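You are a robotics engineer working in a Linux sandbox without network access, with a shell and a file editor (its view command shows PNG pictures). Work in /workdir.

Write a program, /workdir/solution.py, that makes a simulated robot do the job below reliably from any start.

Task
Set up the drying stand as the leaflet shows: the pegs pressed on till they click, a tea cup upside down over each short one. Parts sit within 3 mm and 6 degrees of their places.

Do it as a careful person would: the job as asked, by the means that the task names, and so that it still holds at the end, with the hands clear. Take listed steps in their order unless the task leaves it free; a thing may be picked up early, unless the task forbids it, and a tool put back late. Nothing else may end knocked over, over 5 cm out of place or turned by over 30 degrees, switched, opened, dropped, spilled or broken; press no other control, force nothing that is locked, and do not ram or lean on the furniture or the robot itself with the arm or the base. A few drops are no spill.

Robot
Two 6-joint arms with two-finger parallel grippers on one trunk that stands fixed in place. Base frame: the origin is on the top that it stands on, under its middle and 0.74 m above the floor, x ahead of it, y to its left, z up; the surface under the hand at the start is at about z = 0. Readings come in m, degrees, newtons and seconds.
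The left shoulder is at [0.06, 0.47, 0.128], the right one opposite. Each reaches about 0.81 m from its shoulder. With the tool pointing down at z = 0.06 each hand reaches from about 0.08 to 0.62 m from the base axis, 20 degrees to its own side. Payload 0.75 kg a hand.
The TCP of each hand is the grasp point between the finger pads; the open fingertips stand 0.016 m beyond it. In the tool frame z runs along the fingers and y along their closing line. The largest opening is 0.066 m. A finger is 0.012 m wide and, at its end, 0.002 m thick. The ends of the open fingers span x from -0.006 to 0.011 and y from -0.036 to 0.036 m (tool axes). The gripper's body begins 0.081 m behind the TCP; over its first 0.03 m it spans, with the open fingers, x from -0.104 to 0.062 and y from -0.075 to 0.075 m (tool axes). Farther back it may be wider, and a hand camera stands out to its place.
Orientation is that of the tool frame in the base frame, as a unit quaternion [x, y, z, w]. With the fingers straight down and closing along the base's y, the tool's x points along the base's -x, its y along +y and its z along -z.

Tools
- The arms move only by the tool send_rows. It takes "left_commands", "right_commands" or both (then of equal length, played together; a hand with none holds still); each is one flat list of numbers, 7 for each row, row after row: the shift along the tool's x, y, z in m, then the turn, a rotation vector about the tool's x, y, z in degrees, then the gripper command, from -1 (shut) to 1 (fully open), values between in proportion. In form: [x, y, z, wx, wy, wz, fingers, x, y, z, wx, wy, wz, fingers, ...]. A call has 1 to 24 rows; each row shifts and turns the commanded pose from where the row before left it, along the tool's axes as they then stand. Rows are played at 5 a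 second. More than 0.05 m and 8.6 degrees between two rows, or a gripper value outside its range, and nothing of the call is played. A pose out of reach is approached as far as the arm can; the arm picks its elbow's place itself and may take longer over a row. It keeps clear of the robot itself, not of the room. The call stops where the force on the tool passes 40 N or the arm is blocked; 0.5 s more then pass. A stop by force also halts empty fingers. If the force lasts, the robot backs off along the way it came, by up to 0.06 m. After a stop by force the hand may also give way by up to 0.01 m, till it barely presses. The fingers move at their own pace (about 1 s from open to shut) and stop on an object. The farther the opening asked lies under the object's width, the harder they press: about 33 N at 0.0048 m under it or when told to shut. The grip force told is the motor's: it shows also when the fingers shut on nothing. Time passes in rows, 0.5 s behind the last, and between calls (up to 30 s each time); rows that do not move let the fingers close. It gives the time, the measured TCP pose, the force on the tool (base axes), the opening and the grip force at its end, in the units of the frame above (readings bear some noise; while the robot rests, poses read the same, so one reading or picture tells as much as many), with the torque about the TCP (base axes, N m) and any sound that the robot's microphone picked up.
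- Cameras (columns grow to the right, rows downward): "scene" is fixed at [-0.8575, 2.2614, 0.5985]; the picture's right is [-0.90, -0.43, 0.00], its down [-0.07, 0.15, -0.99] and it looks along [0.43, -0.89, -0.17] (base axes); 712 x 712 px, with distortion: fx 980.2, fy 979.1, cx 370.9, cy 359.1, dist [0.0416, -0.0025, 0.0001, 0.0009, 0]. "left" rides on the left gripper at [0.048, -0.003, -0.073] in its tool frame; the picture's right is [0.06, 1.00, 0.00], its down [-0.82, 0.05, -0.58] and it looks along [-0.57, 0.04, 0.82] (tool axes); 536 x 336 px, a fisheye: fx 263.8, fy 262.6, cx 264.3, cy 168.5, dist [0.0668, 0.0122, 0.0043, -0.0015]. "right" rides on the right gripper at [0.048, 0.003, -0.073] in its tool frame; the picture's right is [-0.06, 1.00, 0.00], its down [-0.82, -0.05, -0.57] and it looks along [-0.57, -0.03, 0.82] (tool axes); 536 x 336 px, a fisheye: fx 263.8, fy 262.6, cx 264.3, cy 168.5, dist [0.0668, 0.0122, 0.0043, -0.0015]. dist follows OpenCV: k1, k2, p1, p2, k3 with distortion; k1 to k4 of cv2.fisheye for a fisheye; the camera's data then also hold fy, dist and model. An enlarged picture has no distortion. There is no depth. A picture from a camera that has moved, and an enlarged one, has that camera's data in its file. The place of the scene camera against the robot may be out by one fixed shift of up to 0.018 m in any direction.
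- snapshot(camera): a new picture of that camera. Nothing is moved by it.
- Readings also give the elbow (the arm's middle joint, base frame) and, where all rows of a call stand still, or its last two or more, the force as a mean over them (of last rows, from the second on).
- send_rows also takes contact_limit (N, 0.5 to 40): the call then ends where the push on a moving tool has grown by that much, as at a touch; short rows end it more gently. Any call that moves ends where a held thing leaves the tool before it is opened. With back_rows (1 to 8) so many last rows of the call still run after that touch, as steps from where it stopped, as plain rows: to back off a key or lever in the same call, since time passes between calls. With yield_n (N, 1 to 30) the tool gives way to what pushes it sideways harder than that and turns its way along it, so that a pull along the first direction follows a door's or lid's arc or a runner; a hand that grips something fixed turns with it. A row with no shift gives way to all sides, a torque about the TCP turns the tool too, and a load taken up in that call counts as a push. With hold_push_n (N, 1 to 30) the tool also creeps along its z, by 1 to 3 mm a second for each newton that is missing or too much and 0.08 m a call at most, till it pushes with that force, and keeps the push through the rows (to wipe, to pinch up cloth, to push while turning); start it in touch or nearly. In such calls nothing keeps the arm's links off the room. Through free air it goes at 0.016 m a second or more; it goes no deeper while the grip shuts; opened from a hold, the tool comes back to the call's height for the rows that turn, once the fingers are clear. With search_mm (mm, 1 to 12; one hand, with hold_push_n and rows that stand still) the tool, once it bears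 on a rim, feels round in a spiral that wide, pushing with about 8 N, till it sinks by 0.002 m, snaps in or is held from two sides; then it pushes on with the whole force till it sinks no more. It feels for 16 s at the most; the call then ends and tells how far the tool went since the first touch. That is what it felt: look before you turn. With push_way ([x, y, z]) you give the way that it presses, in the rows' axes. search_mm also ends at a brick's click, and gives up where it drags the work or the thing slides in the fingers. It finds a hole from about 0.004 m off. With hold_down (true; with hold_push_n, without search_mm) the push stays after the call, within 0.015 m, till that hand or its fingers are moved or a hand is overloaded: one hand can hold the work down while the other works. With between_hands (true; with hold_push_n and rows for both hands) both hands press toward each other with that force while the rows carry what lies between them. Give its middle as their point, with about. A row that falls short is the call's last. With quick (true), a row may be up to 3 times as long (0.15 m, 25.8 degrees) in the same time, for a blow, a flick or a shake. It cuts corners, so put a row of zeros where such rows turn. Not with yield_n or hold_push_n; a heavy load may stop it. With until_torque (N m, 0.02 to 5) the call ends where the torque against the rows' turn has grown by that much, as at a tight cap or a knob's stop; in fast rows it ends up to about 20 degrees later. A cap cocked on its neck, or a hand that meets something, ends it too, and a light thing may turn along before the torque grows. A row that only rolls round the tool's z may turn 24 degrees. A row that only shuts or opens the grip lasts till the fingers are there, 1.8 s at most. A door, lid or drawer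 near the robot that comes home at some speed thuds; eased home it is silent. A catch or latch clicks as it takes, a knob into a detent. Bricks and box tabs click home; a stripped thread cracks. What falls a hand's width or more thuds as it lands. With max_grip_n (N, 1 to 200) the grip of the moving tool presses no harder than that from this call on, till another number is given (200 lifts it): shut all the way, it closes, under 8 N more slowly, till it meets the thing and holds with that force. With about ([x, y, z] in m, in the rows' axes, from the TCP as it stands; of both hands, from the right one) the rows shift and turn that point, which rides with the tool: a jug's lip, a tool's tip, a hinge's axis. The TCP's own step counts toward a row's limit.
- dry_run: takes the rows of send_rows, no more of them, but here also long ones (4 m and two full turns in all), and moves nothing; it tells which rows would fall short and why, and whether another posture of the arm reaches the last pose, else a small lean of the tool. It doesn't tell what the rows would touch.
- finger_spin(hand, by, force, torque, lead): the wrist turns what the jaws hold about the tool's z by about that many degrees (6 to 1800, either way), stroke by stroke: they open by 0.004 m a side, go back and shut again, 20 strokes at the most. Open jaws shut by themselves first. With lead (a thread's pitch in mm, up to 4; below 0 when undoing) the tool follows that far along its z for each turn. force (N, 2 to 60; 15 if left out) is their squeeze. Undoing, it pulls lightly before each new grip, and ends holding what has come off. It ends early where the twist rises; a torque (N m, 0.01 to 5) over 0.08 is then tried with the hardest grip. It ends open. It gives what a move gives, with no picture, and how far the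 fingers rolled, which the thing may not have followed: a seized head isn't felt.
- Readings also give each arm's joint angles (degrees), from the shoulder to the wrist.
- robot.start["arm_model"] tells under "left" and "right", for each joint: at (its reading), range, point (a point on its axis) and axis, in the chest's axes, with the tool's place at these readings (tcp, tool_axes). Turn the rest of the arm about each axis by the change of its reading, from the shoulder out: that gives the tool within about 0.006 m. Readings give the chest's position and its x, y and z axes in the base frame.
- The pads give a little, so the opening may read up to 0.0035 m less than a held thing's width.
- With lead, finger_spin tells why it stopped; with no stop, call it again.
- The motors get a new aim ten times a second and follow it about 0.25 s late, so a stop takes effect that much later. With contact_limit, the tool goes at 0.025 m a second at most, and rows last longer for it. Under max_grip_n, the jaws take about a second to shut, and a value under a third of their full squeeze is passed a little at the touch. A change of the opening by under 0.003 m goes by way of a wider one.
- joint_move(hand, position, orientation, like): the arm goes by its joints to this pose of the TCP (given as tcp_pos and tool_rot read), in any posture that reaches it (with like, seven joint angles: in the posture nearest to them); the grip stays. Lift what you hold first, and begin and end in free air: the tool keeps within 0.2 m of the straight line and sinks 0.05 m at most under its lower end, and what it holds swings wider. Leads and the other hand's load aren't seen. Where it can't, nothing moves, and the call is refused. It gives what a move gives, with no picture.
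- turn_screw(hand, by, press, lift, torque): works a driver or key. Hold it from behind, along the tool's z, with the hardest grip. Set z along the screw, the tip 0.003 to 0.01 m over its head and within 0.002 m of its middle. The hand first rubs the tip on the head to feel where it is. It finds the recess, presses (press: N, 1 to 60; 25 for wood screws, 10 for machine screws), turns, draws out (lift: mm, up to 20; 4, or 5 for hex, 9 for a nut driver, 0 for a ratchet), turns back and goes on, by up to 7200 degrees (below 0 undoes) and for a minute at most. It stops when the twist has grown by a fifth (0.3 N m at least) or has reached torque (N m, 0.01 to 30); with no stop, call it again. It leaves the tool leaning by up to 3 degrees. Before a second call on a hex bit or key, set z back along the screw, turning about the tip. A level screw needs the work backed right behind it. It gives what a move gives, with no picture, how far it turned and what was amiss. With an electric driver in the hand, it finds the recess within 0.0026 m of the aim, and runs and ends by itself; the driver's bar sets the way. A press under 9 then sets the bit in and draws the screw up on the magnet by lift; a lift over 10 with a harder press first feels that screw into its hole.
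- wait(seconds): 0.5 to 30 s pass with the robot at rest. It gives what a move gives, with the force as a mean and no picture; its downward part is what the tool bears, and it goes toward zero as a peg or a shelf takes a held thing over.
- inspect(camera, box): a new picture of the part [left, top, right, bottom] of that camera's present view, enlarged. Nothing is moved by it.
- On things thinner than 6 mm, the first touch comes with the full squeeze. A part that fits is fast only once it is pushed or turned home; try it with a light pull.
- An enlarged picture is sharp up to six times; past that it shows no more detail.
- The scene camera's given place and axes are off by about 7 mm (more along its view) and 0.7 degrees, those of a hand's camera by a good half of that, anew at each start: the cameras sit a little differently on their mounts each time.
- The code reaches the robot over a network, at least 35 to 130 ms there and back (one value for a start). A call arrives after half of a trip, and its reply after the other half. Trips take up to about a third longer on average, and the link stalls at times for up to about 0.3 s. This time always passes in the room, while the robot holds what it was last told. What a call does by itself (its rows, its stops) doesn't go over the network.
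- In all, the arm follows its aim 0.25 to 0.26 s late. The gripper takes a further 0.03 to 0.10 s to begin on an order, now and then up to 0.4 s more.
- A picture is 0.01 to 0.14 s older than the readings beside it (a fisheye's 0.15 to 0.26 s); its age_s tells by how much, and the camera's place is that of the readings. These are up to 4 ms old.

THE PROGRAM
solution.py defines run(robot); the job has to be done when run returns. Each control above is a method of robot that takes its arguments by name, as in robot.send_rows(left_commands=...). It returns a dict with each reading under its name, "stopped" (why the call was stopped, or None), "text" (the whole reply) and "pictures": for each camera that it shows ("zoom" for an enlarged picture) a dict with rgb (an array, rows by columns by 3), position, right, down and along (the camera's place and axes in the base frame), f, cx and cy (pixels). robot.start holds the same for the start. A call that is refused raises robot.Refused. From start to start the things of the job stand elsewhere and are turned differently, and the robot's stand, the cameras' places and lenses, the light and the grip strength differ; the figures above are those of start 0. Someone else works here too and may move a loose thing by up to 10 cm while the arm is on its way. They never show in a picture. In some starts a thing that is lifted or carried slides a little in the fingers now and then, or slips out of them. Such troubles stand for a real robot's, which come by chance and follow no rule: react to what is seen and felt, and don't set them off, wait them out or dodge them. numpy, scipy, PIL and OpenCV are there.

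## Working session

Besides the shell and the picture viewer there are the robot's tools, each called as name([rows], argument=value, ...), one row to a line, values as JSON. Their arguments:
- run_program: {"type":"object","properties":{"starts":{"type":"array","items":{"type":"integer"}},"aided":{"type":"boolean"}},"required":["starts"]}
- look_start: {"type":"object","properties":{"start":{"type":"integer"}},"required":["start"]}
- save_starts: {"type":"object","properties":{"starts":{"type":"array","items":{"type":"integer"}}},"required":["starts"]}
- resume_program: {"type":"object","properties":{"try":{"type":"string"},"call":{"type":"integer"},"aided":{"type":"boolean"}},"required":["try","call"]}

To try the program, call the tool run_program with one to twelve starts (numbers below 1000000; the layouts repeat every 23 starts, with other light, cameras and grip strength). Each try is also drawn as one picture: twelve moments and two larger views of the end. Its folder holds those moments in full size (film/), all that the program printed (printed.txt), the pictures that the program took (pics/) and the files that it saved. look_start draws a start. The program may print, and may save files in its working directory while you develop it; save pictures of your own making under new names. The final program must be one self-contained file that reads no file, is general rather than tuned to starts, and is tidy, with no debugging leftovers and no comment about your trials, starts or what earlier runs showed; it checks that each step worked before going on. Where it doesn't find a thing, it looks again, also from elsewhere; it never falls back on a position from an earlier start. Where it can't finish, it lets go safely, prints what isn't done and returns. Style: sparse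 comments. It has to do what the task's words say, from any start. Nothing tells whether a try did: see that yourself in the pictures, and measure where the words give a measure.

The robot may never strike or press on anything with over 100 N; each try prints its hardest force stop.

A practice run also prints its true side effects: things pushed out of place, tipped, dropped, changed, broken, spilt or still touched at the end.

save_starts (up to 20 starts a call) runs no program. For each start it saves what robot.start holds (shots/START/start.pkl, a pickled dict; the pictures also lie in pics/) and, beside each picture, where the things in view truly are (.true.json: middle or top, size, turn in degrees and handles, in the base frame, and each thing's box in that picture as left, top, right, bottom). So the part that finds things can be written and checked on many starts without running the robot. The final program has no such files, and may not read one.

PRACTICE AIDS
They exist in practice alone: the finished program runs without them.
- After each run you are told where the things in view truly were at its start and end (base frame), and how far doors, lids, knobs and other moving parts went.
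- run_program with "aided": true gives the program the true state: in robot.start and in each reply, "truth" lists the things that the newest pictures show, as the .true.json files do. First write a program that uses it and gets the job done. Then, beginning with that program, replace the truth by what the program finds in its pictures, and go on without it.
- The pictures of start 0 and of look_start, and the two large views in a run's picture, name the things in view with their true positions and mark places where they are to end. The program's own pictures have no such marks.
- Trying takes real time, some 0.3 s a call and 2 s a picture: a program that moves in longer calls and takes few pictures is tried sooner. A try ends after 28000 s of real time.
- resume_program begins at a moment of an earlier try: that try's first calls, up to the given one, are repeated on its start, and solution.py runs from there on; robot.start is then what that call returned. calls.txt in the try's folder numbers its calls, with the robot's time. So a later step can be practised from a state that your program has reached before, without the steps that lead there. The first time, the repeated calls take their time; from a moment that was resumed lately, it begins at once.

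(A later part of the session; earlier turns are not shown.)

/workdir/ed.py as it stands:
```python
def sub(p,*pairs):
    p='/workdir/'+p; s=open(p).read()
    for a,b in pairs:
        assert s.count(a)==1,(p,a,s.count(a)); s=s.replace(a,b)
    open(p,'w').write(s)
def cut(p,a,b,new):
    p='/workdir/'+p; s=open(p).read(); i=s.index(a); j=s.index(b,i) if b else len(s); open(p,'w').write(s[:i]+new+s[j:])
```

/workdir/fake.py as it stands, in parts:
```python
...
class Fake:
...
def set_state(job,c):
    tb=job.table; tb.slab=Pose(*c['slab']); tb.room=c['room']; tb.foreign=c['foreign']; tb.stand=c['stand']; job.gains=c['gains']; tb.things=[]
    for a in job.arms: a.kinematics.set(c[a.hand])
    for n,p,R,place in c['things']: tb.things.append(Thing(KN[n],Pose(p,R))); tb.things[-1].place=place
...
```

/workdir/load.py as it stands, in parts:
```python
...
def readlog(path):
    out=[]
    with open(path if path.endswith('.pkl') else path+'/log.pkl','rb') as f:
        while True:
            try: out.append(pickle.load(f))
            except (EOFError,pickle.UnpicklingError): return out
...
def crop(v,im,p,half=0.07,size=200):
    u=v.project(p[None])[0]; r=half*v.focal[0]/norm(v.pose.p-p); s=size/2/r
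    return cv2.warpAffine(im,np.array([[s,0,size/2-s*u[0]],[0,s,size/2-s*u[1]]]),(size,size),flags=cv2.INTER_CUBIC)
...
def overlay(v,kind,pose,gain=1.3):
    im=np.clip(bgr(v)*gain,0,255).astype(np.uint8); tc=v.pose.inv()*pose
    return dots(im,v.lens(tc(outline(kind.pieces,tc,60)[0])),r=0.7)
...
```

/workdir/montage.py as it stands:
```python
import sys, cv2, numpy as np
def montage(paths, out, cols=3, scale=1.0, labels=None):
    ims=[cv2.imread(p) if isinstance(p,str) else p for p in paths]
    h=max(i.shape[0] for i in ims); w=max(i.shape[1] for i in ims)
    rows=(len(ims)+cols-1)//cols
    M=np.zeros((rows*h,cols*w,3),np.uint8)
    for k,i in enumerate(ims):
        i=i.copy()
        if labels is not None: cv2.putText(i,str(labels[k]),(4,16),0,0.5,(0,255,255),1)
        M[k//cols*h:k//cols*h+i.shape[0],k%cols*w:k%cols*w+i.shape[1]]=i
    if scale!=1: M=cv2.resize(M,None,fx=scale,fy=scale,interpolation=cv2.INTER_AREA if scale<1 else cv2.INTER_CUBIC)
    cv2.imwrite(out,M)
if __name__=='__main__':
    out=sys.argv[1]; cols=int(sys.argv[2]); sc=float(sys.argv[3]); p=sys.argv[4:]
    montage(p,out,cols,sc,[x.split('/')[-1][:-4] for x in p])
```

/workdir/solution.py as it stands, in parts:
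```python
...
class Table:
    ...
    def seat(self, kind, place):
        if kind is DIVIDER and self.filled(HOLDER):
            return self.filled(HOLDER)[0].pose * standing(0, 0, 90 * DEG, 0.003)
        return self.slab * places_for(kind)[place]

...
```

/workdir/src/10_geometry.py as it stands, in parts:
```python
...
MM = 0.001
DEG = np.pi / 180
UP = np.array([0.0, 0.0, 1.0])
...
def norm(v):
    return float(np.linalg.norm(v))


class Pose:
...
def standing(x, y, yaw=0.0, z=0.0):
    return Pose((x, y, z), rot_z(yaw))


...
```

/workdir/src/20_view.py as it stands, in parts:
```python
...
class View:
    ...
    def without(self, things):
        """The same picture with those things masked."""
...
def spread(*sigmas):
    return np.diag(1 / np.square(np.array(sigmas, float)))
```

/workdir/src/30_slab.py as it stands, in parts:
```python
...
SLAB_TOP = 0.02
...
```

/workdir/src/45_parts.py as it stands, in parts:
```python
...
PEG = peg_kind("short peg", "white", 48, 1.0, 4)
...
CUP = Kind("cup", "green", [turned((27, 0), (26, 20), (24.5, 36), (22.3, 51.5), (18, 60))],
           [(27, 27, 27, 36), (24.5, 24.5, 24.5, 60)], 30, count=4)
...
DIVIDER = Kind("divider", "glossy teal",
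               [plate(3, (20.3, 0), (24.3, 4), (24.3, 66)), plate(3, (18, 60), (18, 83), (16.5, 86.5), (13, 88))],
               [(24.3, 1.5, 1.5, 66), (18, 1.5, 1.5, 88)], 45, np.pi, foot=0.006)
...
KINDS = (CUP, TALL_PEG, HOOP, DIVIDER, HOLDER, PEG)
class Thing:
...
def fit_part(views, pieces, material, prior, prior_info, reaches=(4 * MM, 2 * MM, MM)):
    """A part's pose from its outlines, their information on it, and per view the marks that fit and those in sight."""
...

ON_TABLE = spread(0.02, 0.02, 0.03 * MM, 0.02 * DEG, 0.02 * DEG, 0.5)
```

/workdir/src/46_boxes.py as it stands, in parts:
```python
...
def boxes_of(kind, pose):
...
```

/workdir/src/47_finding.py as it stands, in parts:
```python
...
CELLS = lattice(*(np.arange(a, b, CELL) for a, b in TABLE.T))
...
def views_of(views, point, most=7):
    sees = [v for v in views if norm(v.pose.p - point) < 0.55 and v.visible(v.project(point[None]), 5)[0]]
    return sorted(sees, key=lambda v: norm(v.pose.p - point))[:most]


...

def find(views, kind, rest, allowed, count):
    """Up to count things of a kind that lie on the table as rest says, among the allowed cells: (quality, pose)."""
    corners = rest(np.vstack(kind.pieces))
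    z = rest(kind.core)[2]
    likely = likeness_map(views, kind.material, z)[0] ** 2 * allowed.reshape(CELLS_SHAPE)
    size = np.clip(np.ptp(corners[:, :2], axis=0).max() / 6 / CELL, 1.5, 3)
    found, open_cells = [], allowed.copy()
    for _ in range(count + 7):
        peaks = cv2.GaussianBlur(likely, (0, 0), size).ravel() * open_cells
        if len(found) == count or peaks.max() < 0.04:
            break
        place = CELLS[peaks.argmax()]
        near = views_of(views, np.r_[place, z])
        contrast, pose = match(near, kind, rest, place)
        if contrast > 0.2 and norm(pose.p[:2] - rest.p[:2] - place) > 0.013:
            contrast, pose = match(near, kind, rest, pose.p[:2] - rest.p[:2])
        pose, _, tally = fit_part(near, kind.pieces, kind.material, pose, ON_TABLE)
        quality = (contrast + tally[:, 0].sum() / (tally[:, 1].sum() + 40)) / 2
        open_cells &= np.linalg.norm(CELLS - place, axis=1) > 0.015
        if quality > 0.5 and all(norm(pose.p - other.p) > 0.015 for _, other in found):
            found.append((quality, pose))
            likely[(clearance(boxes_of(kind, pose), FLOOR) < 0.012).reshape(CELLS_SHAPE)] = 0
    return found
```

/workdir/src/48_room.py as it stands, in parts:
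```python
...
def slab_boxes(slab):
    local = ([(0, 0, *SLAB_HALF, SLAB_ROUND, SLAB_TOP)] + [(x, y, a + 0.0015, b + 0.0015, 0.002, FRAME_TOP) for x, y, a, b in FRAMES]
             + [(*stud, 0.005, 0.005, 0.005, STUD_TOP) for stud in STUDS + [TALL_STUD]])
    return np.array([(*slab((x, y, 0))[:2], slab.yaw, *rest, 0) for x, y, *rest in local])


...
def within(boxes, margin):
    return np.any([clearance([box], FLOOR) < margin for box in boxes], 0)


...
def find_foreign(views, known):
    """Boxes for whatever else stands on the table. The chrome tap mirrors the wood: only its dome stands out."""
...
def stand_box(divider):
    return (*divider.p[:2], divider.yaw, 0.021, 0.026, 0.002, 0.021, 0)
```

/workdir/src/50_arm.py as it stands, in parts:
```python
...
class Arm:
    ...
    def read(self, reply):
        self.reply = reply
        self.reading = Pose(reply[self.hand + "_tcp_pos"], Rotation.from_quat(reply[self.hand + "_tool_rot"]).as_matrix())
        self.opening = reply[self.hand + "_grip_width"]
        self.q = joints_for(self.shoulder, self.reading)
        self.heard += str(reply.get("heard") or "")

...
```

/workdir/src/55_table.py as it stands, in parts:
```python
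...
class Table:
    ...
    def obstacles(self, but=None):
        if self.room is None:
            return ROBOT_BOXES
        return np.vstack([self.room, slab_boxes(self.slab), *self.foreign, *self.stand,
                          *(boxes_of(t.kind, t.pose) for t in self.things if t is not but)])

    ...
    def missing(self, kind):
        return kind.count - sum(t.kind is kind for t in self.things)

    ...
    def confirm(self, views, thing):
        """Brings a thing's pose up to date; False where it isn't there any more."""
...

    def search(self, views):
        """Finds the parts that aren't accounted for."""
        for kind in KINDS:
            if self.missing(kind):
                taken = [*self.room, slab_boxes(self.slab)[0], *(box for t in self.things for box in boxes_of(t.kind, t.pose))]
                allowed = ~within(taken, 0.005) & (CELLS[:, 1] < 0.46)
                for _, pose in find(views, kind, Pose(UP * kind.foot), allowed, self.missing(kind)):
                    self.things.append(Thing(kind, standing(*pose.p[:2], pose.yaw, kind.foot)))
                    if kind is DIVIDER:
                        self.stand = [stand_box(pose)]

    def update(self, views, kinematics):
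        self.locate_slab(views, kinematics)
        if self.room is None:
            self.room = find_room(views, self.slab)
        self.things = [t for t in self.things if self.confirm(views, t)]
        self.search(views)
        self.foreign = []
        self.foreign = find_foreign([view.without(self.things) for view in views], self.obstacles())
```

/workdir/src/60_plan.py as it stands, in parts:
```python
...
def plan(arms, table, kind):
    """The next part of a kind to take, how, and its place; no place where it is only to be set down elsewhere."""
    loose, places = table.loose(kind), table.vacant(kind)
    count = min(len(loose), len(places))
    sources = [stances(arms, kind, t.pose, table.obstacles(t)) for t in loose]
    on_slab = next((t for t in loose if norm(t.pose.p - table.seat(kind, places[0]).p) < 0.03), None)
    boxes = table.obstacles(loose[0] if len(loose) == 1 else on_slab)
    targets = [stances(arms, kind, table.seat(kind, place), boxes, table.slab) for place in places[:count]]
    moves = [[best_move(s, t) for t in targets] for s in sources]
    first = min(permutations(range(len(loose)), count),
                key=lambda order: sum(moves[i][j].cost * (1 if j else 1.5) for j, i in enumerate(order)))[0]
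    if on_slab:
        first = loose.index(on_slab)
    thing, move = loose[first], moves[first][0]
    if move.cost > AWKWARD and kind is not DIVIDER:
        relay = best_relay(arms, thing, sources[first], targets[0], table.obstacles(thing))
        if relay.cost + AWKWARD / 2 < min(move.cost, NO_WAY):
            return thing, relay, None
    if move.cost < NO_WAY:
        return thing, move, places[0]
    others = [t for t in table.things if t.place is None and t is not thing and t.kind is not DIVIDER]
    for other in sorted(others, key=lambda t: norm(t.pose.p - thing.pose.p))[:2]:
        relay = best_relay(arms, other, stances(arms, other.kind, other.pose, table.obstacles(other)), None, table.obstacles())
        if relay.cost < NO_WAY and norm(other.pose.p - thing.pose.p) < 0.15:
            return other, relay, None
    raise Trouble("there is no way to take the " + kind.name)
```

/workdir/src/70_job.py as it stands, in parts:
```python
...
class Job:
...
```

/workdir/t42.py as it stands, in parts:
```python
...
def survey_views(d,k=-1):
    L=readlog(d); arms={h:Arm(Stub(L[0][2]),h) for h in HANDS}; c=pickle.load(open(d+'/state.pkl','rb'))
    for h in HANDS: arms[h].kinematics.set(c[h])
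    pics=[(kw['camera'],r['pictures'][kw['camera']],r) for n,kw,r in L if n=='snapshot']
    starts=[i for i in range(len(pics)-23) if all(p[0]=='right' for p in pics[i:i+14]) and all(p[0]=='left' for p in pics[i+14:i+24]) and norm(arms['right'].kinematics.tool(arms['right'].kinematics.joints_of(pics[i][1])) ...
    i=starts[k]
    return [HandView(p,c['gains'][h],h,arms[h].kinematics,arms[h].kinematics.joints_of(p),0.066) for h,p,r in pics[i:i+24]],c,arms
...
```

```bash
cd /workdir && cat src/30_slab.py src/40_calibration.py src/46_boxes.py src/48_room.py; cat dev/trace.py dev/log.py build.py
```

```text
# ------------------------------------------------------------------ the slab

SLAB_HALF = (0.09, 0.16)
SLAB_TOP = 0.02
SLAB_ROUND = 0.003
FRAME_TOP = 0.0277
STUD_TOP = 0.032
STUDS = [(0.048, 0.117 - 0.078 * i) for i in range(4)]
TALL_STUD = (-0.042, -0.122)
HOOP_FRAMES = [(-0.042, 0.128 - 0.036 * i) for i in range(4)]
HOLDER_FRAME = (-0.042, -0.046)
FRAMES = [(*c, 0.035, 0.011) for c in HOOP_FRAMES] + [(*HOLDER_FRAME, 0.038, 0.031)]


def rectangle(x, y, a, b, z, step, inset):
    """Points along a rectangle's sides and their outward normals."""
    points, normals = [], []
    for s in (1, -1):
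        for t in np.linspace(inset - a, a - inset, 2 + int(2 * (a - inset) / step)):
            points.append((x + t, y + s * b, z))
            normals.append((0, s, 0))
        for t in np.linspace(inset - b, b - inset, 2 + int(2 * (b - inset) / step)):
            points.append((x + s * a, y + t, z))
            normals.append((s, 0, 0))
    return np.array(points), np.array(normals, float)


RIMS, RIM_NORMALS = (np.vstack(v) for v in zip(*(rectangle(*f, FRAME_TOP, 0.007, 0.007) for f in FRAMES)))
EDGES, EDGE_NORMALS = rectangle(0, 0, *np.subtract(SLAB_HALF, SLAB_ROUND), 0.015, 0.006, 0.008)


def spot_slab(view):
    """A rough pose of the slab from the pattern of its white frames, and how well it matches."""
    cell = 0.002
    xs, ys = np.arange(0.1, 0.7, cell), np.arange(-0.55, 0.3, cell)
    grid = np.stack(np.broadcast_arrays(xs[:, None], ys[None], FRAME_TOP), -1)
    uv = view.project(grid)
    seen = view.visible(uv)
    gray = sample(view.colour("gray"), uv)
    stone = cv2.blur(sample(view.colour("stone"), uv) * seen, (11, 11))
    ridge = ramp(gray - cv2.morphologyEx(gray, cv2.MORPH_OPEN, np.ones((5, 5))), 5, 45) * seen * (stone > 0.3)
    ridge = cv2.GaussianBlur(ridge.astype("f4"), (0, 0), 1)
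    wood = (sample(view.colour("wood"), uv) * seen).astype("f4")
    signs = np.array([(1, 1), (1, -1), (-1, -1), (-1, 1)])
    best = (-np.inf,)
    for yaw in np.arange(-21, 22, 3) * DEG:
        for scale in (0.94, 1.0, 1.06):
            def corners(x, y, a, b):
                p = (signs * (a, b) + (x, y)) @ rot_z(yaw)[:2, :2].T * scale / cell
                return [np.round((p[:, ::-1] + (100, 75)) * 16).astype(np.int32)]
            lines, body = np.zeros((2, 150, 200), "f4")
            for frame in FRAMES:
                cv2.polylines(lines, corners(*frame), True, 1, 1, shift=4)
            cv2.fillPoly(body, corners(0, 0, *SLAB_HALF), 1, shift=4)
            lines = cv2.GaussianBlur(lines, (0, 0), 1)
            lines -= cv2.GaussianBlur(lines, (0, 0), 4)
            score = (cv2.matchTemplate(ridge, lines, cv2.TM_CCORR) / scale
                     - 0.01 * cv2.matchTemplate(wood, body, cv2.TM_CCORR))
            _, top, _, (j, i) = cv2.minMaxLoc(score)
            if top > best[0]:
                best = (top, standing(xs[i + 75], ys[j + 100], yaw), scale)
    top, slab, scale = best
    seen_at = view.project(slab(RIMS * (scale, scale, 1)))
    keep = view.inside(seen_at)
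    start = slab.inv() * view.pose
    camera = solve_pose(lambda c: (view.lens(c.inv()(RIMS[keep])) - seen_at[keep]).ravel() / 10, start, start,
                        spread(1, 1, 1, 0.03, 0.03, 0.03))[0]
    return camera, top


def slab_marks(view, camera, reach):
    """The frames' rims and the slab's far edges in the picture: model points, pixels and normals."""
    to_camera = camera.inv()
    offsets = np.arange(-reach, reach + 0.01, 0.5)[None]
    ray = EDGES - camera.p
    ahead = (ray * EDGE_NORMALS).sum(1, keepdims=True)
    touch = EDGE_NORMALS * -ray[:, 2:] + UP * ahead
    points = EDGES + SLAB_ROUND * touch / np.linalg.norm(touch, axis=1, keepdims=True)
    uv, t, n = edge_frames(view, to_camera, points, np.cross(EDGE_NORMALS, UP))
    n *= np.sign(((view.lens(to_camera(points + EDGE_NORMALS * 1e-3)) - uv) * n).sum(1, keepdims=True))
    warm = view.rgb[..., 0] - 0.5 * view.rgb[..., 2]
    shift, height = best_peak(profiles(warm, uv, t, n, offsets + 1) - profiles(warm, uv, t, n, offsets - 1), offsets[0])
    at = uv + n * shift[:, None]
    good = ((height > 6) & (ahead[:, 0] > 0.005) & view.visible(at, 5)
            & (sample(view.colour("stone"), at - 4 * n) > 0.5) & (sample(view.colour("wood"), at + 3.5 * n) > 0.5))
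    rims = rim_marks(view, to_camera, RIMS, RIM_NORMALS, reach)
    return [np.vstack(v) for v in zip(rims, (points[good], at[good], n[good]))]


def track_slab(view, prior, prior_info, reaches=(6, 4, 2.5, 2)):
    """The camera's pose in the slab's frame, the picture's information on it and the number of marks that fit."""
    camera, info, fitting = prior, np.zeros((6, 6)), 0
    for reach in reaches:
        points, at, n = slab_marks(view, camera, reach)
        if len(points) < 8:
            return prior, np.zeros((6, 6)), 0
        sigma = max(0.4, reach / 5)
        camera, info, r = solve_pose(lambda c: ((view.lens(c.inv()(points)) - at) * n).sum(1) / sigma,
                                     camera, prior, prior_info, 3)
        fitting = int((np.abs(r) < 1.5).sum())
    return camera, info, fitting


# --------------------------------------------------------------- calibration

ARM_SPREAD = np.r_[np.array([2, 1, 1, 3, 3, 3]) * DEG, [3 * MM] * 3, [0.4 * DEG] * 3,
                   1 * MM, 1 * MM, 1.5 * MM, 0.25 * DEG, 0.25 * DEG]
READING_NOISE = np.diag(np.square([0.25 * MM] * 3 + [0.06 * DEG] * 3))


class Kinematics:
    """One arm's true geometry: joint zeros, the camera's mount and the seat of its base."""

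    def __init__(self, shoulder, mount):
        self.shoulder = shoulder
        self.given_mount = mount
        self.set(np.zeros(len(ARM_SPREAD)))

    def set(self, errors):
        self.errors = errors
        self.zeros = errors[:6]
        self.mount = self.given_mount.plus(errors[6:12])
        tip = rot((*errors[15:17], 0))
        self.base = Pose(self.shoulder + errors[12:15] - tip @ self.shoulder, tip)

    def tool(self, q):
        return self.base * chain(self.shoulder, q + self.zeros)[0]

    def camera(self, q):
        return self.tool(q) * self.mount

    def joints(self, tool):
        return joints_for(self.shoulder, self.base.inv() * tool) - self.zeros

    def joints_of(self, picture):
        return joints_for(self.shoulder, camera_reading(picture) * self.given_mount.inv())


class Calibration:
    """Fits both arms' errors and the slab's pose to the hand cameras' sightings of the slab."""

    def __init__(self, kinematics):
        self.kinematics = kinematics
        self.sightings = []
        self.slab = None

    def add(self, hand, q, camera, info):
        if self.slab is None:
            rough = self.kinematics[hand].camera(q) * camera.inv()
            self.slab = standing(*rough.p[:2], rough.yaw)
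        self.sightings.append((hand, q, camera, np.linalg.inv(np.linalg.inv(info + np.eye(6)) + READING_NOISE)))

    def _set(self, x):
        n = len(ARM_SPREAD)
        for i, hand in enumerate(HANDS):
            self.kinematics[hand].set(x[i * n:(i + 1) * n])
        self.slab = standing(*x[-3:])

    def _misfits(self, x):
        self._set(x)
        to_slab = self.slab.inv()
        return np.array([(to_slab * self.kinematics[hand].camera(q)).minus(camera)
                         for hand, q, camera, _ in self.sightings])

    def solve(self):
        """Returns each sighting's misfit as a chi-square."""
        x = np.r_[(*(self.kinematics[hand].errors for hand in HANDS), self.slab.p[:2], self.slab.yaw)]
        prior = np.diag(np.r_[np.tile(ARM_SPREAD, 2) ** -2, 0, 0, 0])
        weights = np.array([s[3] for s in self.sightings])
        for softness in (1e6, 1e4, 300, 30, 30):
            r = self._misfits(x)
            jac = np.stack([self._misfits(x + d) - r for d in np.eye(len(x)) * 1e-6], -1) / 1e-6
            chi = np.einsum("ni,nij,nj->n", r, weights, r)
            weighted = np.einsum("nik,nij->nkj", jac, weights / (1 + chi / softness)[:, None, None])
            normal = np.einsum("nkj,njl->kl", weighted, jac) + prior
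            x = x - np.linalg.solve(normal, np.einsum("nkj,nj->k", weighted, r) + prior @ x)
        r = self._misfits(x)
        return np.einsum("ni,nij,nj->n", r, weights, r)


class HandView(View):
    """A hand camera's picture, placed by the arm's joint angles, with the fingers masked."""

    def __init__(self, picture, gain, hand, kinematics, q, opening):
        super().__init__(picture, gain, None)
        self.hand, self.kinematics, self.q, self.opening = hand, kinematics, q, opening
        self.aimed = chain(kinematics.shoulder, q)[0] * kinematics.given_mount
        self.aimed = self.aimed.inv() * camera_reading(picture)
        self.place()

    def place(self):
        self.tool = self.kinematics.tool(self.q)
        self.pose = self.tool * self.kinematics.mount * self.aimed
        self.hidden = self.paint(finger_pieces(self.opening), self.tool, 2 + int(self.focal[0] / 200))


def calibrate(views, kinematics):
    """Sets the arms' errors; returns the slab's pose and how many pictures of each hand agree with it."""
    fit = Calibration(kinematics)
    for hand in HANDS:
        spotted = sorted(((*spot_slab(view), view) for view in views if view.hand == hand), key=lambda s: -s[1])
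        for camera, score, view in spotted[:5]:
            camera, info, marks = track_slab(view, camera, spread(*[0.03] * 3, *[0.1] * 3))
            if score > max(35, 0.55 * spotted[0][1]) and marks > 80:
                fit.add(hand, view.q, camera, info)
    for reaches in ((6, 4, 2.5, 2), (4, 2.5, 2), (2.5, 2), None):
        if not fit.sightings:
            return None, dict.fromkeys(HANDS, 0)
        misfits = fit.solve()
        for view in views:
            view.place()
        if reaches is None:
            return fit.slab, {hand: sum(s[0] == hand and m < 60 for s, m in zip(fit.sightings, misfits)) for hand in HANDS}
        fit.sightings = []
        for view in views:
            camera, info, marks = track_slab(view, fit.slab.inv() * view.pose, spread(*[0.01] * 3, *[0.03] * 3), reaches)
            if marks > 70:
                fit.add(view.hand, view.q, camera, info)


# ------------------------------------------------------------------ obstacles
# An obstacle is an upright box with round corners: x, y, yaw, half length, half width, corner, top, slope of the top.

HOLDER_WALLS = np.array([(0, 0, 35, 28, 55), (33.5, 0, 1.5, 28, 70), (-33.5, 0, 1.5, 28, 70),
                         (0, 25, 35, 3, 70), (0, -25, 35, 3, 70)]) * MM


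def boxes_of(kind, pose):
    if pose.tilt < 10 * DEG and kind is HOLDER:
        return np.array([(*pose((x, y, 0))[:2], pose.yaw, a, b, 0, pose.p[2] + top, 0) for x, y, a, b, top in HOLDER_WALLS])
    if pose.tilt < 10 * DEG:
        return np.array([(*pose.p[:2], pose.yaw, a, b, corner, pose.p[2] + top, 0) for a, b, corner, top in kind.boxes])
    points = pose(kind.points)
    return box_round(points[:, :2], points[:, 2].max())


def box_round(points, top, corner=0.0):
    centre, size, angle = cv2.minAreaRect(points.astype("f4"))
    half = np.divide(size, 2)
    return np.array([(*centre, angle * DEG, *half, min(corner, *half), top, 0)])


def clearance(boxes, points, each=False):
    """Each point's distance from the nearest box, or from each."""
    x, y, yaw, a, b, corner, top, slope = np.asarray(boxes, "f4").T[:, :, None]
    px, py, pz = np.asarray(points, "f4").T
    c, s = np.cos(yaw), np.sin(yaw)
    along = (px - x) * c + (py - y) * s
    u, v = np.abs(along) - a + corner, np.abs((py - y) * c - (px - x) * s) - b + corner
    side = np.hypot(np.maximum(u, 0), np.maximum(v, 0)) + np.minimum(np.maximum(u, v), 0) - corner
    over = (pz - top - slope * along) / np.hypot(1, slope)
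    apart = np.where((side > 0) & (over > 0) & (slope == 0), np.hypot(side, over), np.maximum(side, over))
    return apart if each else apart.min(0)




# ------------------------------------------------------------------- the room

ROBOT_BOXES = np.array([(0, side * 0.47, 0, 0.168, 0.106, 0.085, 0.025, 0) for side in (1, -1)]
                       + [(0.06, side * 0.47, 0, 0.065, 0.065, 0.06, 0.17, 0) for side in (1, -1)]
                       + [(0, 0, 0, 0.058, 0.058, 0.058, 0.045, 0), (-0.015, 0, 0, 0.055, 0.04, 0.035, 0.7, 0)])
LEAFLET_DEPTH, LEAFLET_HEIGHT = 0.146, 0.265
FOREIGN_HEIGHT = 0.115


def slab_boxes(slab):
    local = ([(0, 0, *SLAB_HALF, SLAB_ROUND, SLAB_TOP)] + [(x, y, a + 0.0015, b + 0.0015, 0.002, FRAME_TOP) for x, y, a, b in FRAMES]
             + [(*stud, 0.005, 0.005, 0.005, STUD_TOP) for stud in STUDS + [TALL_STUD]])
    return np.array([(*slab((x, y, 0))[:2], slab.yaw, *rest, 0) for x, y, *rest in local])


def patches(mask):
    count, labels = cv2.connectedComponents(mask.astype(np.uint8))
    return [CELLS[labels.ravel() == i] for i in range(1, count)]


def within(boxes, margin):
    return np.any([clearance([box], FLOOR) < margin for box in boxes], 0)


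def leaflet_boxes(cells):
    """A leaflet that leans back from the front edge of its footprint."""
    ys = np.unique(cells[:, 1])
    front = np.array([cells[cells[:, 1] == y, 0].min() for y in ys]) - CELL / 2
    part = np.abs(front - np.median(front)) < 0.025
    part[:3] = part[-3:] = False
    yaw = -np.arctan(np.polyfit(ys[part], front[part], 1)[0]) if part.sum() > 25 else 0.0
    turned_cells = cells @ rot_z(yaw)[:2, :2]
    edge = np.median((np.c_[front, ys] @ rot_z(yaw)[:2, :2])[:, 0])
    middle, half = turned_cells[:, 1].min() + np.ptp(turned_cells[:, 1]) / 2, np.ptp(turned_cells[:, 1]) / 2 + CELL
    d, h = LEAFLET_DEPTH / 2, LEAFLET_HEIGHT
    return [(*(rot_z(yaw) @ (edge + x, middle, 0))[:2], yaw, d, half, 0, top, slope)
            for x, top, slope in ((d, h / 2, h / LEAFLET_DEPTH), (3 * d, h, 0))]


def ground(views):
    """Which cells of the table are taken, and which are bare."""
    share, weight = likeness_map(views, "other", 0.003)
    taken = share * (weight + 0.1) / (weight + 1e-6) > 0.85
    return taken & (weight > 0.3), ~taken & (weight > 0.3)


def find_room(views, slab):
    """Boxes for the walls, the robot, the leaflets and other large things."""
    taken, bare = ground(views)
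    xs, ys = (np.unique(c) for c in CELLS.T)
    back = xs[bare[:, (ys > -0.6) & (ys < 0.35)].mean(1) > 0.1].max()
    right = ys[bare[(xs > 0.15) & (xs < 0.65)].mean(0) > 0.2].min()
    boxes = [(back + 0.2, 0, 0, 0.2, 2, 0, 2, 0), (0, right - 0.2, 0, 2, 0.2, 0, 2, 0), *ROBOT_BOXES]
    taken &= ~within([*boxes, slab_boxes(slab)[0]], 0.008).reshape(CELLS_SHAPE)
    gapless = cv2.morphologyEx(taken.astype(np.uint8), cv2.MORPH_CLOSE, np.ones((3, 3)))
    for cells in patches(cv2.morphologyEx(gapless, cv2.MORPH_OPEN, np.ones((23, 23)), borderValue=0)):
        if cells[:, 0].max() > back - 0.1:
            boxes += leaflet_boxes(cells)
        else:
            boxes += list(box_round(cells, FOREIGN_HEIGHT))
    return np.array(boxes)


def find_foreign(views, known):
    """Boxes for whatever else stands on the table. The chrome tap mirrors the wood: only its dome stands out."""
    open_cells = (~within(known, 0.012) & (CELLS[:, 0] > 0.03)).reshape(CELLS_SHAPE)
    boxes = [box_round(cells, LEAFLET_HEIGHT if np.ptp(cells[:, 0]) > 0.15 else FOREIGN_HEIGHT, 0.02)[0]
             for cells in patches(ground(views)[0] & open_cells) if len(cells) > 20]
    open_cells &= ~within([*known, *boxes], 0.015).reshape(CELLS_SHAPE) & (CELLS[:, 1] > 0.1).reshape(CELLS_SHAPE)
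    domes = cv2.GaussianBlur((likeness_map(views, "other", 0.032)[0] * open_cells) ** 2, (0, 0), 1.5)
    if domes.max() > 0.4:
        x, y = CELLS[domes.argmax()]
        boxes += [(x, y, 0, 0.02, 0.02, 0.02, 0.04, 0), (x + 0.033, y, 0, 0.043, 0.013, 0.01, 0.156, 0)]
    return np.reshape(boxes, (-1, 8))


def stand_box(divider):
    return (*divider.p[:2], divider.yaw, 0.021, 0.026, 0.002, 0.021, 0)


import pickle as _pk
def show(d): return np.round(np.asarray(d)*([1e3]*3+[1/DEG]*3),1)
def _wrap(owner,name,before=None,after=None):
    f=getattr(owner,name) if owner else globals()[name]
    def g(*a,**k):
        if before: before(*a,**k)
        r=f(*a,**k)
        if after: after(r,*a,**k)
        return r
    if owner: setattr(owner,name,g)
    else: globals()[name]=g
_G={'goal':None,'tag':'','job':None,'n':0}
def _goal(tag):
    def b(arm,held,goal,*a,**k): _G['goal']=(held,goal); _G['tag']=tag; _step(arm)
    return b
def _nogoal(*a,**k): _G['goal']=None
def _step(arm):
    if _G['goal']:
        held,goal=_G['goal']; jac=arm.jacobian((arm.tool*held).p); lag=(sum(sag_and_play(arm.q))+arm.trim)[1]
        print('  ',_G['tag'],show((arm.tool*held).minus(goal)),'%.1f N'%((arm.aim[1]-arm.q[1]-lag)/(-jac[2,1]/STIFFNESS[1])),arm.reply.get('heard') or '')
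def _sent(r,arm,*a,**k):
    _step(arm)
    if arm.reply.get('heard') and not _G['goal']: print(' HEARD',arm.reply['heard'],arm.reply['time_s'])
_wrap(Arm,'align',_goal('align'),_nogoal); _wrap(Arm,'lower',_goal('lower'),_nogoal); _wrap(Arm,'send',None,_sent)
_wrap(Arm,'sync',_nogoal)
_wrap(Arm,'fingers',None,lambda r,arm,gap: print(' fingers %.3f -> %.4f'%(gap,arm.opening)))
_wrap(Job,'travel',None,lambda r,job,arm,goal,*a: print('  travel',arm.hand,show(arm.tool.minus(goal)),arm.reply['time_s']))
def _fit(r,views,pieces,material,prior,info,*a):
    if len(views)==1:
        v=views[0]
        with open('rec.pkl','ab') as f: _pk.dump((material,pieces,(prior.p,prior.R),(r[0].p,r[0].R),r[2],v.hand,v.q,v.opening),f)
        _G.setdefault('fits',[]).append(tuple(r[2][0].tolist()))
def _m0(e): _G['fits']=[]; _G['held']=e.held
def _m1(r,e):
    m=Pose(UP*e.grip.height); print(' inhand',show((e.held*m).minus(_G['held']*m)),str(_G['fits']).replace(', ','/').replace(')/(',' '),e.arm.opening)
_wrap(Errand,'measure',_m0,_m1)
_wrap(None,'fit_part',None,_fit)
_wrap(Table,'refit',None,lambda r,tb,views,t: print(' refit',t.kind.name,t.place,len(views),show(r[0].minus(t.pose)),'%.2f %d'%r[1:]))
_wrap(None,'plan',None,lambda r,*a: print(' PLAN',r[0].kind.name,r[1].arm.hand,'cost %.1f lean %.0f turn %.0f'%(r[1].cost,r[1].lean/DEG,r[1].grip.turn/DEG),np.round(r[0].pose.p,3),'tilt %.0f'%(r[0].pose.tilt/DEG),'->',r[2],np.round(r[1].target.p,3),r[1].arm.reply['time_s']))
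_wrap(Errand,'enter',None,lambda r,e,seat: print(' entered' if r else 'MISSED '+e.kind.name,show((e.arm.tool*e.held).minus(seat)),e.arm.heard))
def _tracked(r,view,camera,*a):
    if _G.get('sm'): print(' slab marks',r[2],'of',(view.visible(view.lens(camera.inv()(RIMS)),4)&(np.linalg.norm(RIMS-camera.p,axis=1)<0.35)).sum(),show(r[0].minus(camera)))
_wrap(None,'track_slab',None,_tracked)
_wrap(Table,'sight_slab',lambda *a:_G.update(sm=1),lambda r,*a:(_G.update(sm=0),print('  slab error',np.round(r[0][:2]*1e3,1),r[1])))
_wrap(Job,'__init__',lambda job,r:_G.update(job=job))
def _state(*a):
    job=_G['job']; tb=job.table
    if tb.slab is None: return
    s=dict(gains=job.gains,slab=(tb.slab.p,tb.slab.R),room=tb.room,foreign=tb.foreign,stand=tb.stand,things=[(t.kind.name,t.pose.p,t.pose.R,t.place) for t in tb.things],time=max(a.reply['time_s'] for a in job.arms),**{a.hand:a.kinematics.errors for a in job.arms})
    _pk.dump(s,open('state.pkl','wb'))
    with open('states.pkl','ab') as f: _pk.dump(s,f)
_wrap(Table,'update',_state,lambda r,tb,*a:(_state(),print(' SURVEY',[(t.kind.name[:5],t.place,*np.round(t.pose.p[:2],3).tolist()) for t in tb.things])))
_wrap(Job,'inspect',_state)
_wrap(Errand,'give_up',lambda e:(_nogoal(),_state(),print(' GIVE UP',e.arm.reply['time_s'],np.round(e.arm.tool.p,3),e.arm.opening,e.arm.reply['text'][:300].replace('\n',' '))))


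import pickle as _pickle, time as _time
class Recorder:
    def __init__(s, robot):
        s._r=robot; s.start=robot.start; s.Refused=robot.Refused; s._f=open('log.pkl','wb'); s._put('start',{},robot.start)
    def _put(s,name,kw,reply):
        _pickle.dump((name,kw,reply),s._f); s._f.flush()
    def __getattr__(s,name):
        def call(**kw):
            try: r=getattr(s._r,name)(**kw)
            except s.Refused as e:
                s._put(name,kw,str(e)); print('REFUSED',name,e); raise
            s._put(name,kw,r); return r
        return call
_run=run
def run(robot):
    import sys, contextlib, traceback
    t=_time.time()
    with open('trace.txt','w',buffering=1) as f, contextlib.redirect_stdout(f):
        try: _run(Recorder(robot))
        except BaseException: traceback.print_exc(file=f); raise
    print(''.join(l for l in open('trace.txt') if not l.startswith(' '))[-700:].strip())
    import resource; print('real %.0f s, cpu %.0f s, %d MB'%(_time.time()-t,_time.process_time(),resource.getrusage(0).ru_maxrss/1000))
import glob,sys
parts=[open(f).read() for f in sorted(glob.glob('/workdir/src/*.py'))]
parts+=[open(f).read() for f in sys.argv[1:]]
open('/workdir/solution.py','w').write(''.join(parts).rstrip()+'\n')
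```

```bash
cd /workdir && cat t42.py t45.py load.py ed.py fake.py; ls runs | tail -15; ls runs/015_start54 | head -30
```

```text
exec(open('load.py').read())
def survey_views(d,k=-1):
    L=readlog(d); arms={h:Arm(Stub(L[0][2]),h) for h in HANDS}; c=pickle.load(open(d+'/state.pkl','rb'))
    for h in HANDS: arms[h].kinematics.set(c[h])
    pics=[(kw['camera'],r['pictures'][kw['camera']],r) for n,kw,r in L if n=='snapshot']
    starts=[i for i in range(len(pics)-23) if all(p[0]=='right' for p in pics[i:i+14]) and all(p[0]=='left' for p in pics[i+14:i+24]) and norm(arms['right'].kinematics.tool(arms['right'].kinematics.joints_of(pics[i][1])).p-LOOKS['right'][0][:3])<0.05]
    i=starts[k]
    return [HandView(p,c['gains'][h],h,arms[h].kinematics,arms[h].kinematics.joints_of(p),0.066) for h,p,r in pics[i:i+24]],c,arms
if __name__=='__main__' and len(sys.argv)>1:
    V,c,arms=survey_views(sys.argv[1])
    xs=np.arange(0.8,-0.3,-0.002); ys=np.arange(0.6,-0.85,-0.002)
    P=np.stack(np.broadcast_arrays(xs[:,None],ys[None],0.0),-1); S=[];W=[]
    for v in V:
        uv=v.project(P); w=v.visible(uv)&(np.linalg.norm(P-v.pose.p,axis=2)<0.6); im=sample(v.rgb,uv); im[~w]=np.nan; S.append(im); W.append(w)
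    M=np.nan_to_num(np.nanmedian(S,0)); W=np.sum(W,0)
    im=np.clip(M[...,::-1]*1.3,0,255).astype(np.uint8).copy()
    wi=cv2.applyColorMap(np.clip(W*30,0,255).astype(np.uint8),cv2.COLORMAP_JET)
    for st in range(23):
        for k,p in load_found(st):
            for I in (im,wi): cv2.circle(I,(int((0.6-p.p[1])/0.002),int((0.8-p.p[0])/0.002)),2,(255,0,255),-1)
    for x in (0,-0.1):
        for I in (im,wi): cv2.line(I,(0,int((0.8-x)/0.002)),(725,int((0.8-x)/0.002)),(255,255,255),1)
    cv2.imwrite('tmp/a.png',np.hstack([im,wi]))
    allp=np.array([p.p for st in range(23) for k,p in load_found(st)]); print(allp.min(0),allp.max(0))
    for k in KINDS:
        a=np.array([p.p for st in range(23) for kk,p in load_found(st) if kk.name==k.name]); print(k.name,a.min(0),a.max(0))
exec(open('t42.py').read().split("if __name__")[0].split('\n',1)[1]) if False else None
exec(open('fake.py').read().split("if __name__")[0])
exec(open('t42.py').read().split("if __name__")[0].split('\n',1)[1])
for d in sys.argv[1:]:
    V,c,arms=survey_views(d); job=Job(Fake(readlog(d)[0][2])); set_state(job,c); tb=job.table
    n=len(tb.things); tb.search(V); tb.foreign=[]; tb.foreign=find_foreign([v.without(tb.things) for v in V],tb.obstacles())
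    print(d,[(t.kind.name,t.pose.p.round(3),round(t.pose.yaw/DEG)) for t in tb.things[n:]],len(tb.foreign))
    thing,m,place=plan(job.arms,tb,HOLDER); print(m.arm.hand,m.cost,m.lean/DEG,place,m.arm.kinematics.joints(grasp_pose(m.source,m.grip,m.lean))/DEG)
    S=stances(job.arms,HOLDER,thing.pose,tb.obstacles(thing)); T=stances(job.arms,HOLDER,tb.seat(HOLDER,0),tb.obstacles(thing),tb.slab)
    for k in S: print(k[0].hand,round(k[2]/DEG),'%.1f %.1f'%(S[k][0],T[k][0]),end=' | ')
    print(); print(tb.room.round(2)[-6:])
import glob, pickle, os, sys, time, json
for _f in sorted(glob.glob('/workdir/src/*.py')): exec(compile(open(_f).read(),_f,'exec'))
from montage import montage
np.set_printoptions(precision=2,suppress=True,linewidth=170)
SH={'left':np.array([0.06,0.47,0.128]),'right':np.array([0.06,-0.47,0.128])}
def bgr(v): return np.clip(v.rgb[...,::-1],0,255).astype(np.uint8).copy()
def dots(im,uv,col=(0,0,255),r=0.8):
    for u in uv:
        if np.all(np.abs(u)<5000): cv2.circle(im,tuple(np.round(u*16).astype(int)),int(r*16),col,-1,cv2.LINE_AA,4)
    return im
MO={'left':Pose([0.04769,-0.00333,-0.07374],rot(np.radians([-28.039,-26.5,83.698]))),'right':Pose([0.04785,0.00287,-0.07302],rot(np.radians([-26.84,-28.573,90.281])))}
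def readlog(path):
    out=[]
    with open(path if path.endswith('.pkl') else path+'/log.pkl','rb') as f:
        while True:
            try: out.append(pickle.load(f))
            except (EOFError,pickle.UnpicklingError): return out
class Stub:
    def __init__(s,start): s.start=start
def survey_dir(st): return sorted(glob.glob(f'/workdir/runs/00[89]_start{st}')+glob.glob(f'/workdir/runs/010_start{st}'))[0]
def load_survey(st,cal=True):
    L=readlog(survey_dir(st)); arms={h:Arm(Stub(L[0][2]),h) for h in HANDS}; K={h:arms[h].kinematics for h in HANDS}
    pics=[(kw['camera'],r['pictures'][kw['camera']]) for n,kw,r in L if n=='snapshot']
    gains={h:white_balance([p for g,p in pics if g==h]) for h in HANDS}
    slab=None
    if cal:
        c=pickle.load(open(f'/workdir/tmp/cal{st}.pkl','rb')); slab=Pose(*c['slab'])
        for h in HANDS: K[h].set(c[h])
    views=[HandView(p,gains[h],h,K[h],K[h].joints_of(p),0.066) for h,p in pics]
    return arms,K,views,gains,slab,L
def load_found(st):
    KN={k.name:k for k in KINDS}
    return [(KN[n],Pose(p,R)) for n,p,R in pickle.load(open(f'/workdir/tmp/found{st}.pkl','rb'))]
def crop(v,im,p,half=0.07,size=200):
    u=v.project(p[None])[0]; r=half*v.focal[0]/norm(v.pose.p-p); s=size/2/r
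    return cv2.warpAffine(im,np.array([[s,0,size/2-s*u[0]],[0,s,size/2-s*u[1]]]),(size,size),flags=cv2.INTER_CUBIC)
def reading(r,h): return Pose(r[h+'_tcp_pos'],Rotation.from_quat(r[h+'_tool_rot']).as_matrix())
def moves_of(L):
    cmd={}; q={h:joints_for(SH[h],reading(L[0][2],h)) for h in HANDS}; out=[]
    for i,(n,kw,r) in enumerate(L):
        if isinstance(r,str): continue
        if n=='joint_move':
            h=kw['hand']; cmd[h]=Pose(kw['position'],Rotation.from_quat(kw['orientation']).as_matrix()); q[h]=joints_for(SH[h],reading(r,h))
        if n=='send_rows':
            h='left' if 'left_commands' in kw else 'right'; A=[joints_for(SH[h],cmd[h])]
            for row in np.reshape(kw[h+'_commands'],(-1,7)):
                cmd[h]=cmd[h]*Pose(row[:3],rot(row[3:6]*DEG)); A.append(joints_for(SH[h],cmd[h]))
            q1=joints_for(SH[h],reading(r,h))
            out.append(dict(i=i,h=h,A=np.array(A),q0=q[h],q1=q1,stop=r['stopped'],r=r)); q[h]=q1
            if r['stopped']: cmd[h]=reading(r,h)
    return out
def levers(q):
    t,P,_=chain(np.zeros(3),np.r_[0,q[1:]]); return P[2][0],P[3][0]-P[2][0],t.p[0]-P[3][0]
KN={k.name:k for k in KINDS}
def load_run(d):
    """records with their views"""
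    st=int(d.split('start')[-1]); L=readlog(d); arms={h:Arm(Stub(L[0][2]),h) for h in HANDS}
    if os.path.exists(d+'/state.pkl'): c=pickle.load(open(d+'/state.pkl','rb')); gains=c['gains']
    else: c=pickle.load(open(f'/workdir/tmp/cal{st}.pkl','rb')); gains=pickle.load(open(f'/workdir/tmp/gains{st}.pkl','rb'))
    for h in HANDS: arms[h].kinematics.set(c[h])
    pics=[(kw['camera'],r['pictures'][kw['camera']]) for n,kw,r in L if n=='snapshot']
    Q=np.array([arms[h].kinematics.joints_of(p) for h,p in pics]); out=[]
    for name,kind,pose,h,q,opening in readlog(d+'/rec.pkl'):
        i=np.abs(Q-q).sum(1).argmin(); out.append((name,KN[kind],Pose(*pose),HandView(pics[i][1],gains[h],h,arms[h].kinematics,q,opening)))
    return out,Pose(*c['slab'])
def overlay(v,kind,pose,gain=1.3):
    im=np.clip(bgr(v)*gain,0,255).astype(np.uint8); tc=v.pose.inv()*pose
    return dots(im,v.lens(tc(outline(kind.pieces,tc,60)[0])),r=0.7)
def load_fits(d):
    """single-view fits of a run with their views"""
    L=readlog(d); arms={h:Arm(Stub(L[0][2]),h) for h in HANDS}; c=pickle.load(open(d+'/state.pkl','rb'))
    for h in HANDS: arms[h].kinematics.set(c[h])
    pics=[(kw['camera'],r['pictures'][kw['camera']]) for n,kw,r in L if n=='snapshot']
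    Q=np.array([arms[h].kinematics.joints_of(p) for h,p in pics]); out=[]
    for material,pieces,prior,pose,tally,h,q,opening in readlog(d+'/rec.pkl'):
        i=np.abs(Q-q).sum(1).argmin()
        out.append(dict(material=material,pieces=pieces,prior=Pose(*prior),pose=Pose(*pose),tally=tally[0],pic=i,view=lambda i=i,h=h,q=q,o=opening:HandView(pics[i][1],c['gains'][h],h,arms[h].kinematics,q,o)))
    return out,c
def draw_fit(f,scale=1,gain=1.3,which=('prior','pose')):
    v=f['view'](); im=cv2.resize(np.clip(bgr(v)*gain,0,255).astype(np.uint8),None,fx=scale,fy=scale,interpolation=cv2.INTER_CUBIC)
    for k,col in zip(which[::-1],((0,0,255),(255,0,0))):
        tc=v.pose.inv()*f[k]; dots(im,(v.lens(tc(outline(f['pieces'],tc,70)[0]))+0.5)*scale-0.5,col,r=0.9)
    return im
def sub(p,*pairs):
    p='/workdir/'+p; s=open(p).read()
    for a,b in pairs:
        assert s.count(a)==1,(p,a,s.count(a)); s=s.replace(a,b)
    open(p,'w').write(s)
def cut(p,a,b,new):
    p='/workdir/'+p; s=open(p).read(); i=s.index(a); j=s.index(b,i) if b else len(s); open(p,'w').write(s[:i]+new+s[j:])
"""Dry run with a fake robot: checks rows' limits and travel scores without pictures."""
exec(open('load.py').read())
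class Fake:
    class Refused(Exception): pass
    def __init__(s,start):
        s.start=start; s.t=0; s.cmd={h:reading(start,h) for h in HANDS}; s.w={h:0.066 for h in HANDS}
    def reply(s):
        r={'stopped':None,'time_s':round(s.t,1),'text':''}
        for h in HANDS:
            q=joints_for(SH[h],s.cmd[h]); P=chain(SH[h],q-sag_and_play(q)[0])[0]
            r[h+'_tcp_pos']=P.p; r[h+'_tool_rot']=Rotation.from_matrix(P.R).as_quat(); r[h+'_grip_width']=s.w[h]; r[h+'_joint angles']=None
        return r
    def joint_move(s,hand,position,orientation,like): s.cmd[hand]=Pose(position,Rotation.from_quat(orientation).as_matrix()); return s.reply()
    def send_rows(s,**kw):
        (k,v),=kw.items(); h=k.split('_')[0]; v=np.reshape(v,(-1,7)); assert len(v)<=24
        for row in v:
            assert norm(row[:3])<=0.05 and norm(row[3:6])<=8.6 and abs(row[6])<=1
            s.cmd[h]=s.cmd[h]*Pose(row[:3],rot(row[3:6]*DEG)); s.w[h]=(row[6]+1)*0.033
        s.t+=0.2*len(v)+0.6; return s.reply()
    def snapshot(s,camera): return {'pictures':{camera:None}}
def set_state(job,c):
    tb=job.table; tb.slab=Pose(*c['slab']); tb.room=c['room']; tb.foreign=c['foreign']; tb.stand=c['stand']; job.gains=c['gains']; tb.things=[]
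    for a in job.arms: a.kinematics.set(c[a.hand])
    for n,p,R,place in c['things']: tb.things.append(Thing(KN[n],Pose(p,R))); tb.things[-1].place=place
def make_job(st,known=True):
    with open(survey_dir(st)+'/log.pkl','rb') as f: start=pickle.load(f)[2]
    job=Job(Fake(start))
    if known: set_state(job,pickle.load(open(f'/workdir/tmp/state{st}.pkl','rb')))
    return job
if __name__=='__main__':
  for st in map(int,sys.argv[1:]):
    true=make_job(st); job=make_job(st,False); job.gains=true.gains; job.view=lambda *a:None; boxes=true.table.obstacles(); worst=[]
    f=Arm.follow
    def follow(a,path,still=0):
        ta=true.arms[HANDS.index(a.hand)]; worst.append((round(room_for(ta,[ta.kinematics.tool(q) for q in path],0.066,boxes),3),a.hand,len(worst))); f(a,path,still)
    Arm.follow=follow
    for a in job.arms[::-1]: job.look_round(a,LOOKS[a.hand])
    job.use(None); Arm.follow=f
    o='%d survey %.0f s %s | '%(st,job.robot.t,sorted(worst)[:2]); job=true; t=time.process_time()
    for kind in ORDER:
        while job.table.vacant(kind):
            thing,m,place=plan(job.arms,job.table,kind); o+=' %s%s%.0f'%('' if place is not None else 'RELAY-',m.arm.hand[0],m.cost)
            thing.place=place; thing.pose=m.target
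    print(o,'%.0f s'%(time.process_time()-t),flush=True)
014_start61
014_start62
014_start63
015_start47
015_start54
015_start57
015_start60
015_start63
015_start64
015_start65
015_start66
015_start67
015_start68
015_start69
015_start70
calls.txt
film
film.png
log.pkl
pics
printed.txt
rec.pkl
solution.py
state.pkl
states.pkl
trace.txt
```

```bash
cd /workdir && export OMP_NUM_THREADS=1 OPENBLAS_NUM_THREADS=1 && python - <<'E'
from ed import *
sub('src/45_parts.py',("ON_TABLE = spread(0.02, 0.02, 0.03 * MM, 0.02 * DEG, 0.02 * DEG, 0.5)\n",
"ON_TABLE = spread(0.02, 0.02, 0.03 * MM, 0.02 * DEG, 0.02 * DEG, 0.5)\nASKEW = spread(0.02, 0.02, 3 * MM, 5 * DEG, 5 * DEG, 0.5)\n"))
sub('src/47_finding.py',
("def find(views, kind, rest, allowed, count):","def find(views, kind, rest, freedom, allowed, count):"),
("Up to count things of a kind that lie on the table as rest says, among the allowed cells: (quality, pose).","The poses of up to count things of a kind that rest about as rest says, among the allowed cells."),
("pose, _, tally = fit_part(near, kind.pieces, kind.material, pose, ON_TABLE)","pose, _, tally = fit_part(near, kind.pieces, kind.material, pose, freedom)"),
("all(norm(pose.p - other.p) > 0.015 for _, other in found):\n            found.append((quality, pose))","all(norm(pose.p - other.p) > 0.015 for other in found):\n            found.append(pose)"))
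cut('src/55_table.py','    def search(self, views):','    def update(','''    def search(self, views):
        """Finds the parts that aren't accounted for: on the table, or else fallen onto the slab."""
        slab = slab_boxes(self.slab)[0]
        for kind in filter(self.missing, KINDS):
            taken = [*self.room, slab, *(box for t in self.things for box in boxes_of(t.kind, t.pose))]
            allowed = ~within(taken, 0.005) & (CELLS[:, 1] < 0.46)
            for pose in find(views, kind, Pose(UP * kind.foot), ON_TABLE, allowed, self.missing(kind)):
                self.things.append(Thing(kind, standing(*pose.p[:2], pose.yaw, kind.foot)))
                if kind is DIVIDER:
                    self.stand = [stand_box(pose)]
        for kind in filter(self.missing, KINDS):
            taken = [*self.room, *(box for t in self.things if t.kind is not PEG or kind is not CUP for box in boxes_of(t.kind, t.pose))]
            allowed = within([slab], 0.005) & ~within(taken, 0.005)
            poses = find(views, kind, Pose(UP * (SLAB_TOP + 0.004)), ASKEW, allowed, self.missing(kind))
            self.things += [Thing(kind, pose) for pose in poses]

''')
E
cat > t46.py <<'E'
exec(open('fake.py').read().split("if __name__")[0])
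exec(open('t42.py').read().split("if __name__")[0].split('\n',1)[1])
d=sys.argv[1]
V,c,arms=survey_views(d); job=Job(Fake(readlog(d)[0][2])); set_state(job,c); tb=job.table
print([(t.kind.name,t.place) for t in tb.things])
n=len(tb.things); tb.search(V); tb.foreign=[]; tb.foreign=find_foreign([v.without(tb.things) for v in V],tb.obstacles())
print(d,[(t.kind.name,t.pose.p.round(4),t.pose(t.kind.core).round(4),round(t.pose.tilt/DEG,1)) for t in tb.things[n:]],len(tb.foreign))
ims=[]
for t in tb.things[n:]:
    for v in views_of(V,t.pose(t.kind.core)): ims.append(crop(v,overlay(v,t.kind,t.pose),t.pose(t.kind.core),size=240))
    print(tb.confirm(V,t))
    thing,m,place=plan(job.arms,tb,t.kind); print(m.arm.hand,m.cost,m.lean/DEG,place)
cv2.imwrite('tmp/a.png',np.hstack(ims))
E
sed -i 's/precision=2/precision=4/' load.py; python t46.py runs/015_start54; tail -5 runs/015_start54/printed.txt | cut -c1-600
```

```text
[('cup', 2), ('cup', 0), ('cup', 1), ('tall peg', 0), ('hoop', 3), ('hoop', 2), ('hoop', 1), ('hoop', 0), ('divider', 0), ('spoon holder', 0), ('short peg', 1), ('short peg', 3), ('short peg', 0), ('short peg', 2)]
runs/015_start54 [('cup', array([ 0.4337, -0.1917,  0.0213]), array([ 0.4325, -0.1941,  0.0511]), np.float64(5.1))] 14
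True
right 0.39819571876145005 12.0 3
Looking again: a cup has not been found
Looking again: a cup has not been found
MISSED hoop [ 0.1 -0.2  8.5 -0.6  0.   0.2] 
Not in place: 1 x cup
real 2643 s, cpu 165 s, 267 MB
```

View /workdir/tmp/a.png

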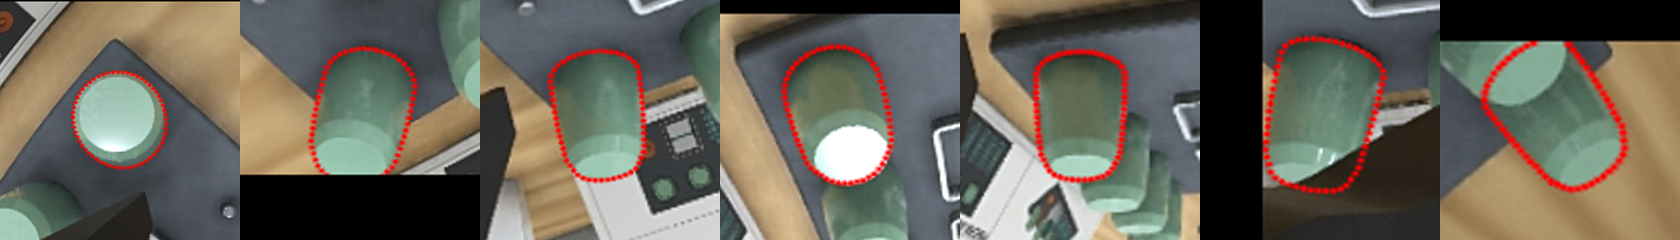

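```bash
cd /workdir && python - <<'E'
from ed import *
sub('src/60_plan.py',("if norm(t.pose.p - table.seat(kind, places[0]).p) < 0.03), None)","if t.pose.p[2] > SLAB_TOP / 2), None)"))
E
sed -i 's/precision=4/precision=3/' load.py; python build.py dev/trace.py dev/log.py && python -c "import ast;ast.parse(open('/workdir/solution.py').read())"
```

```text
(no output)
```

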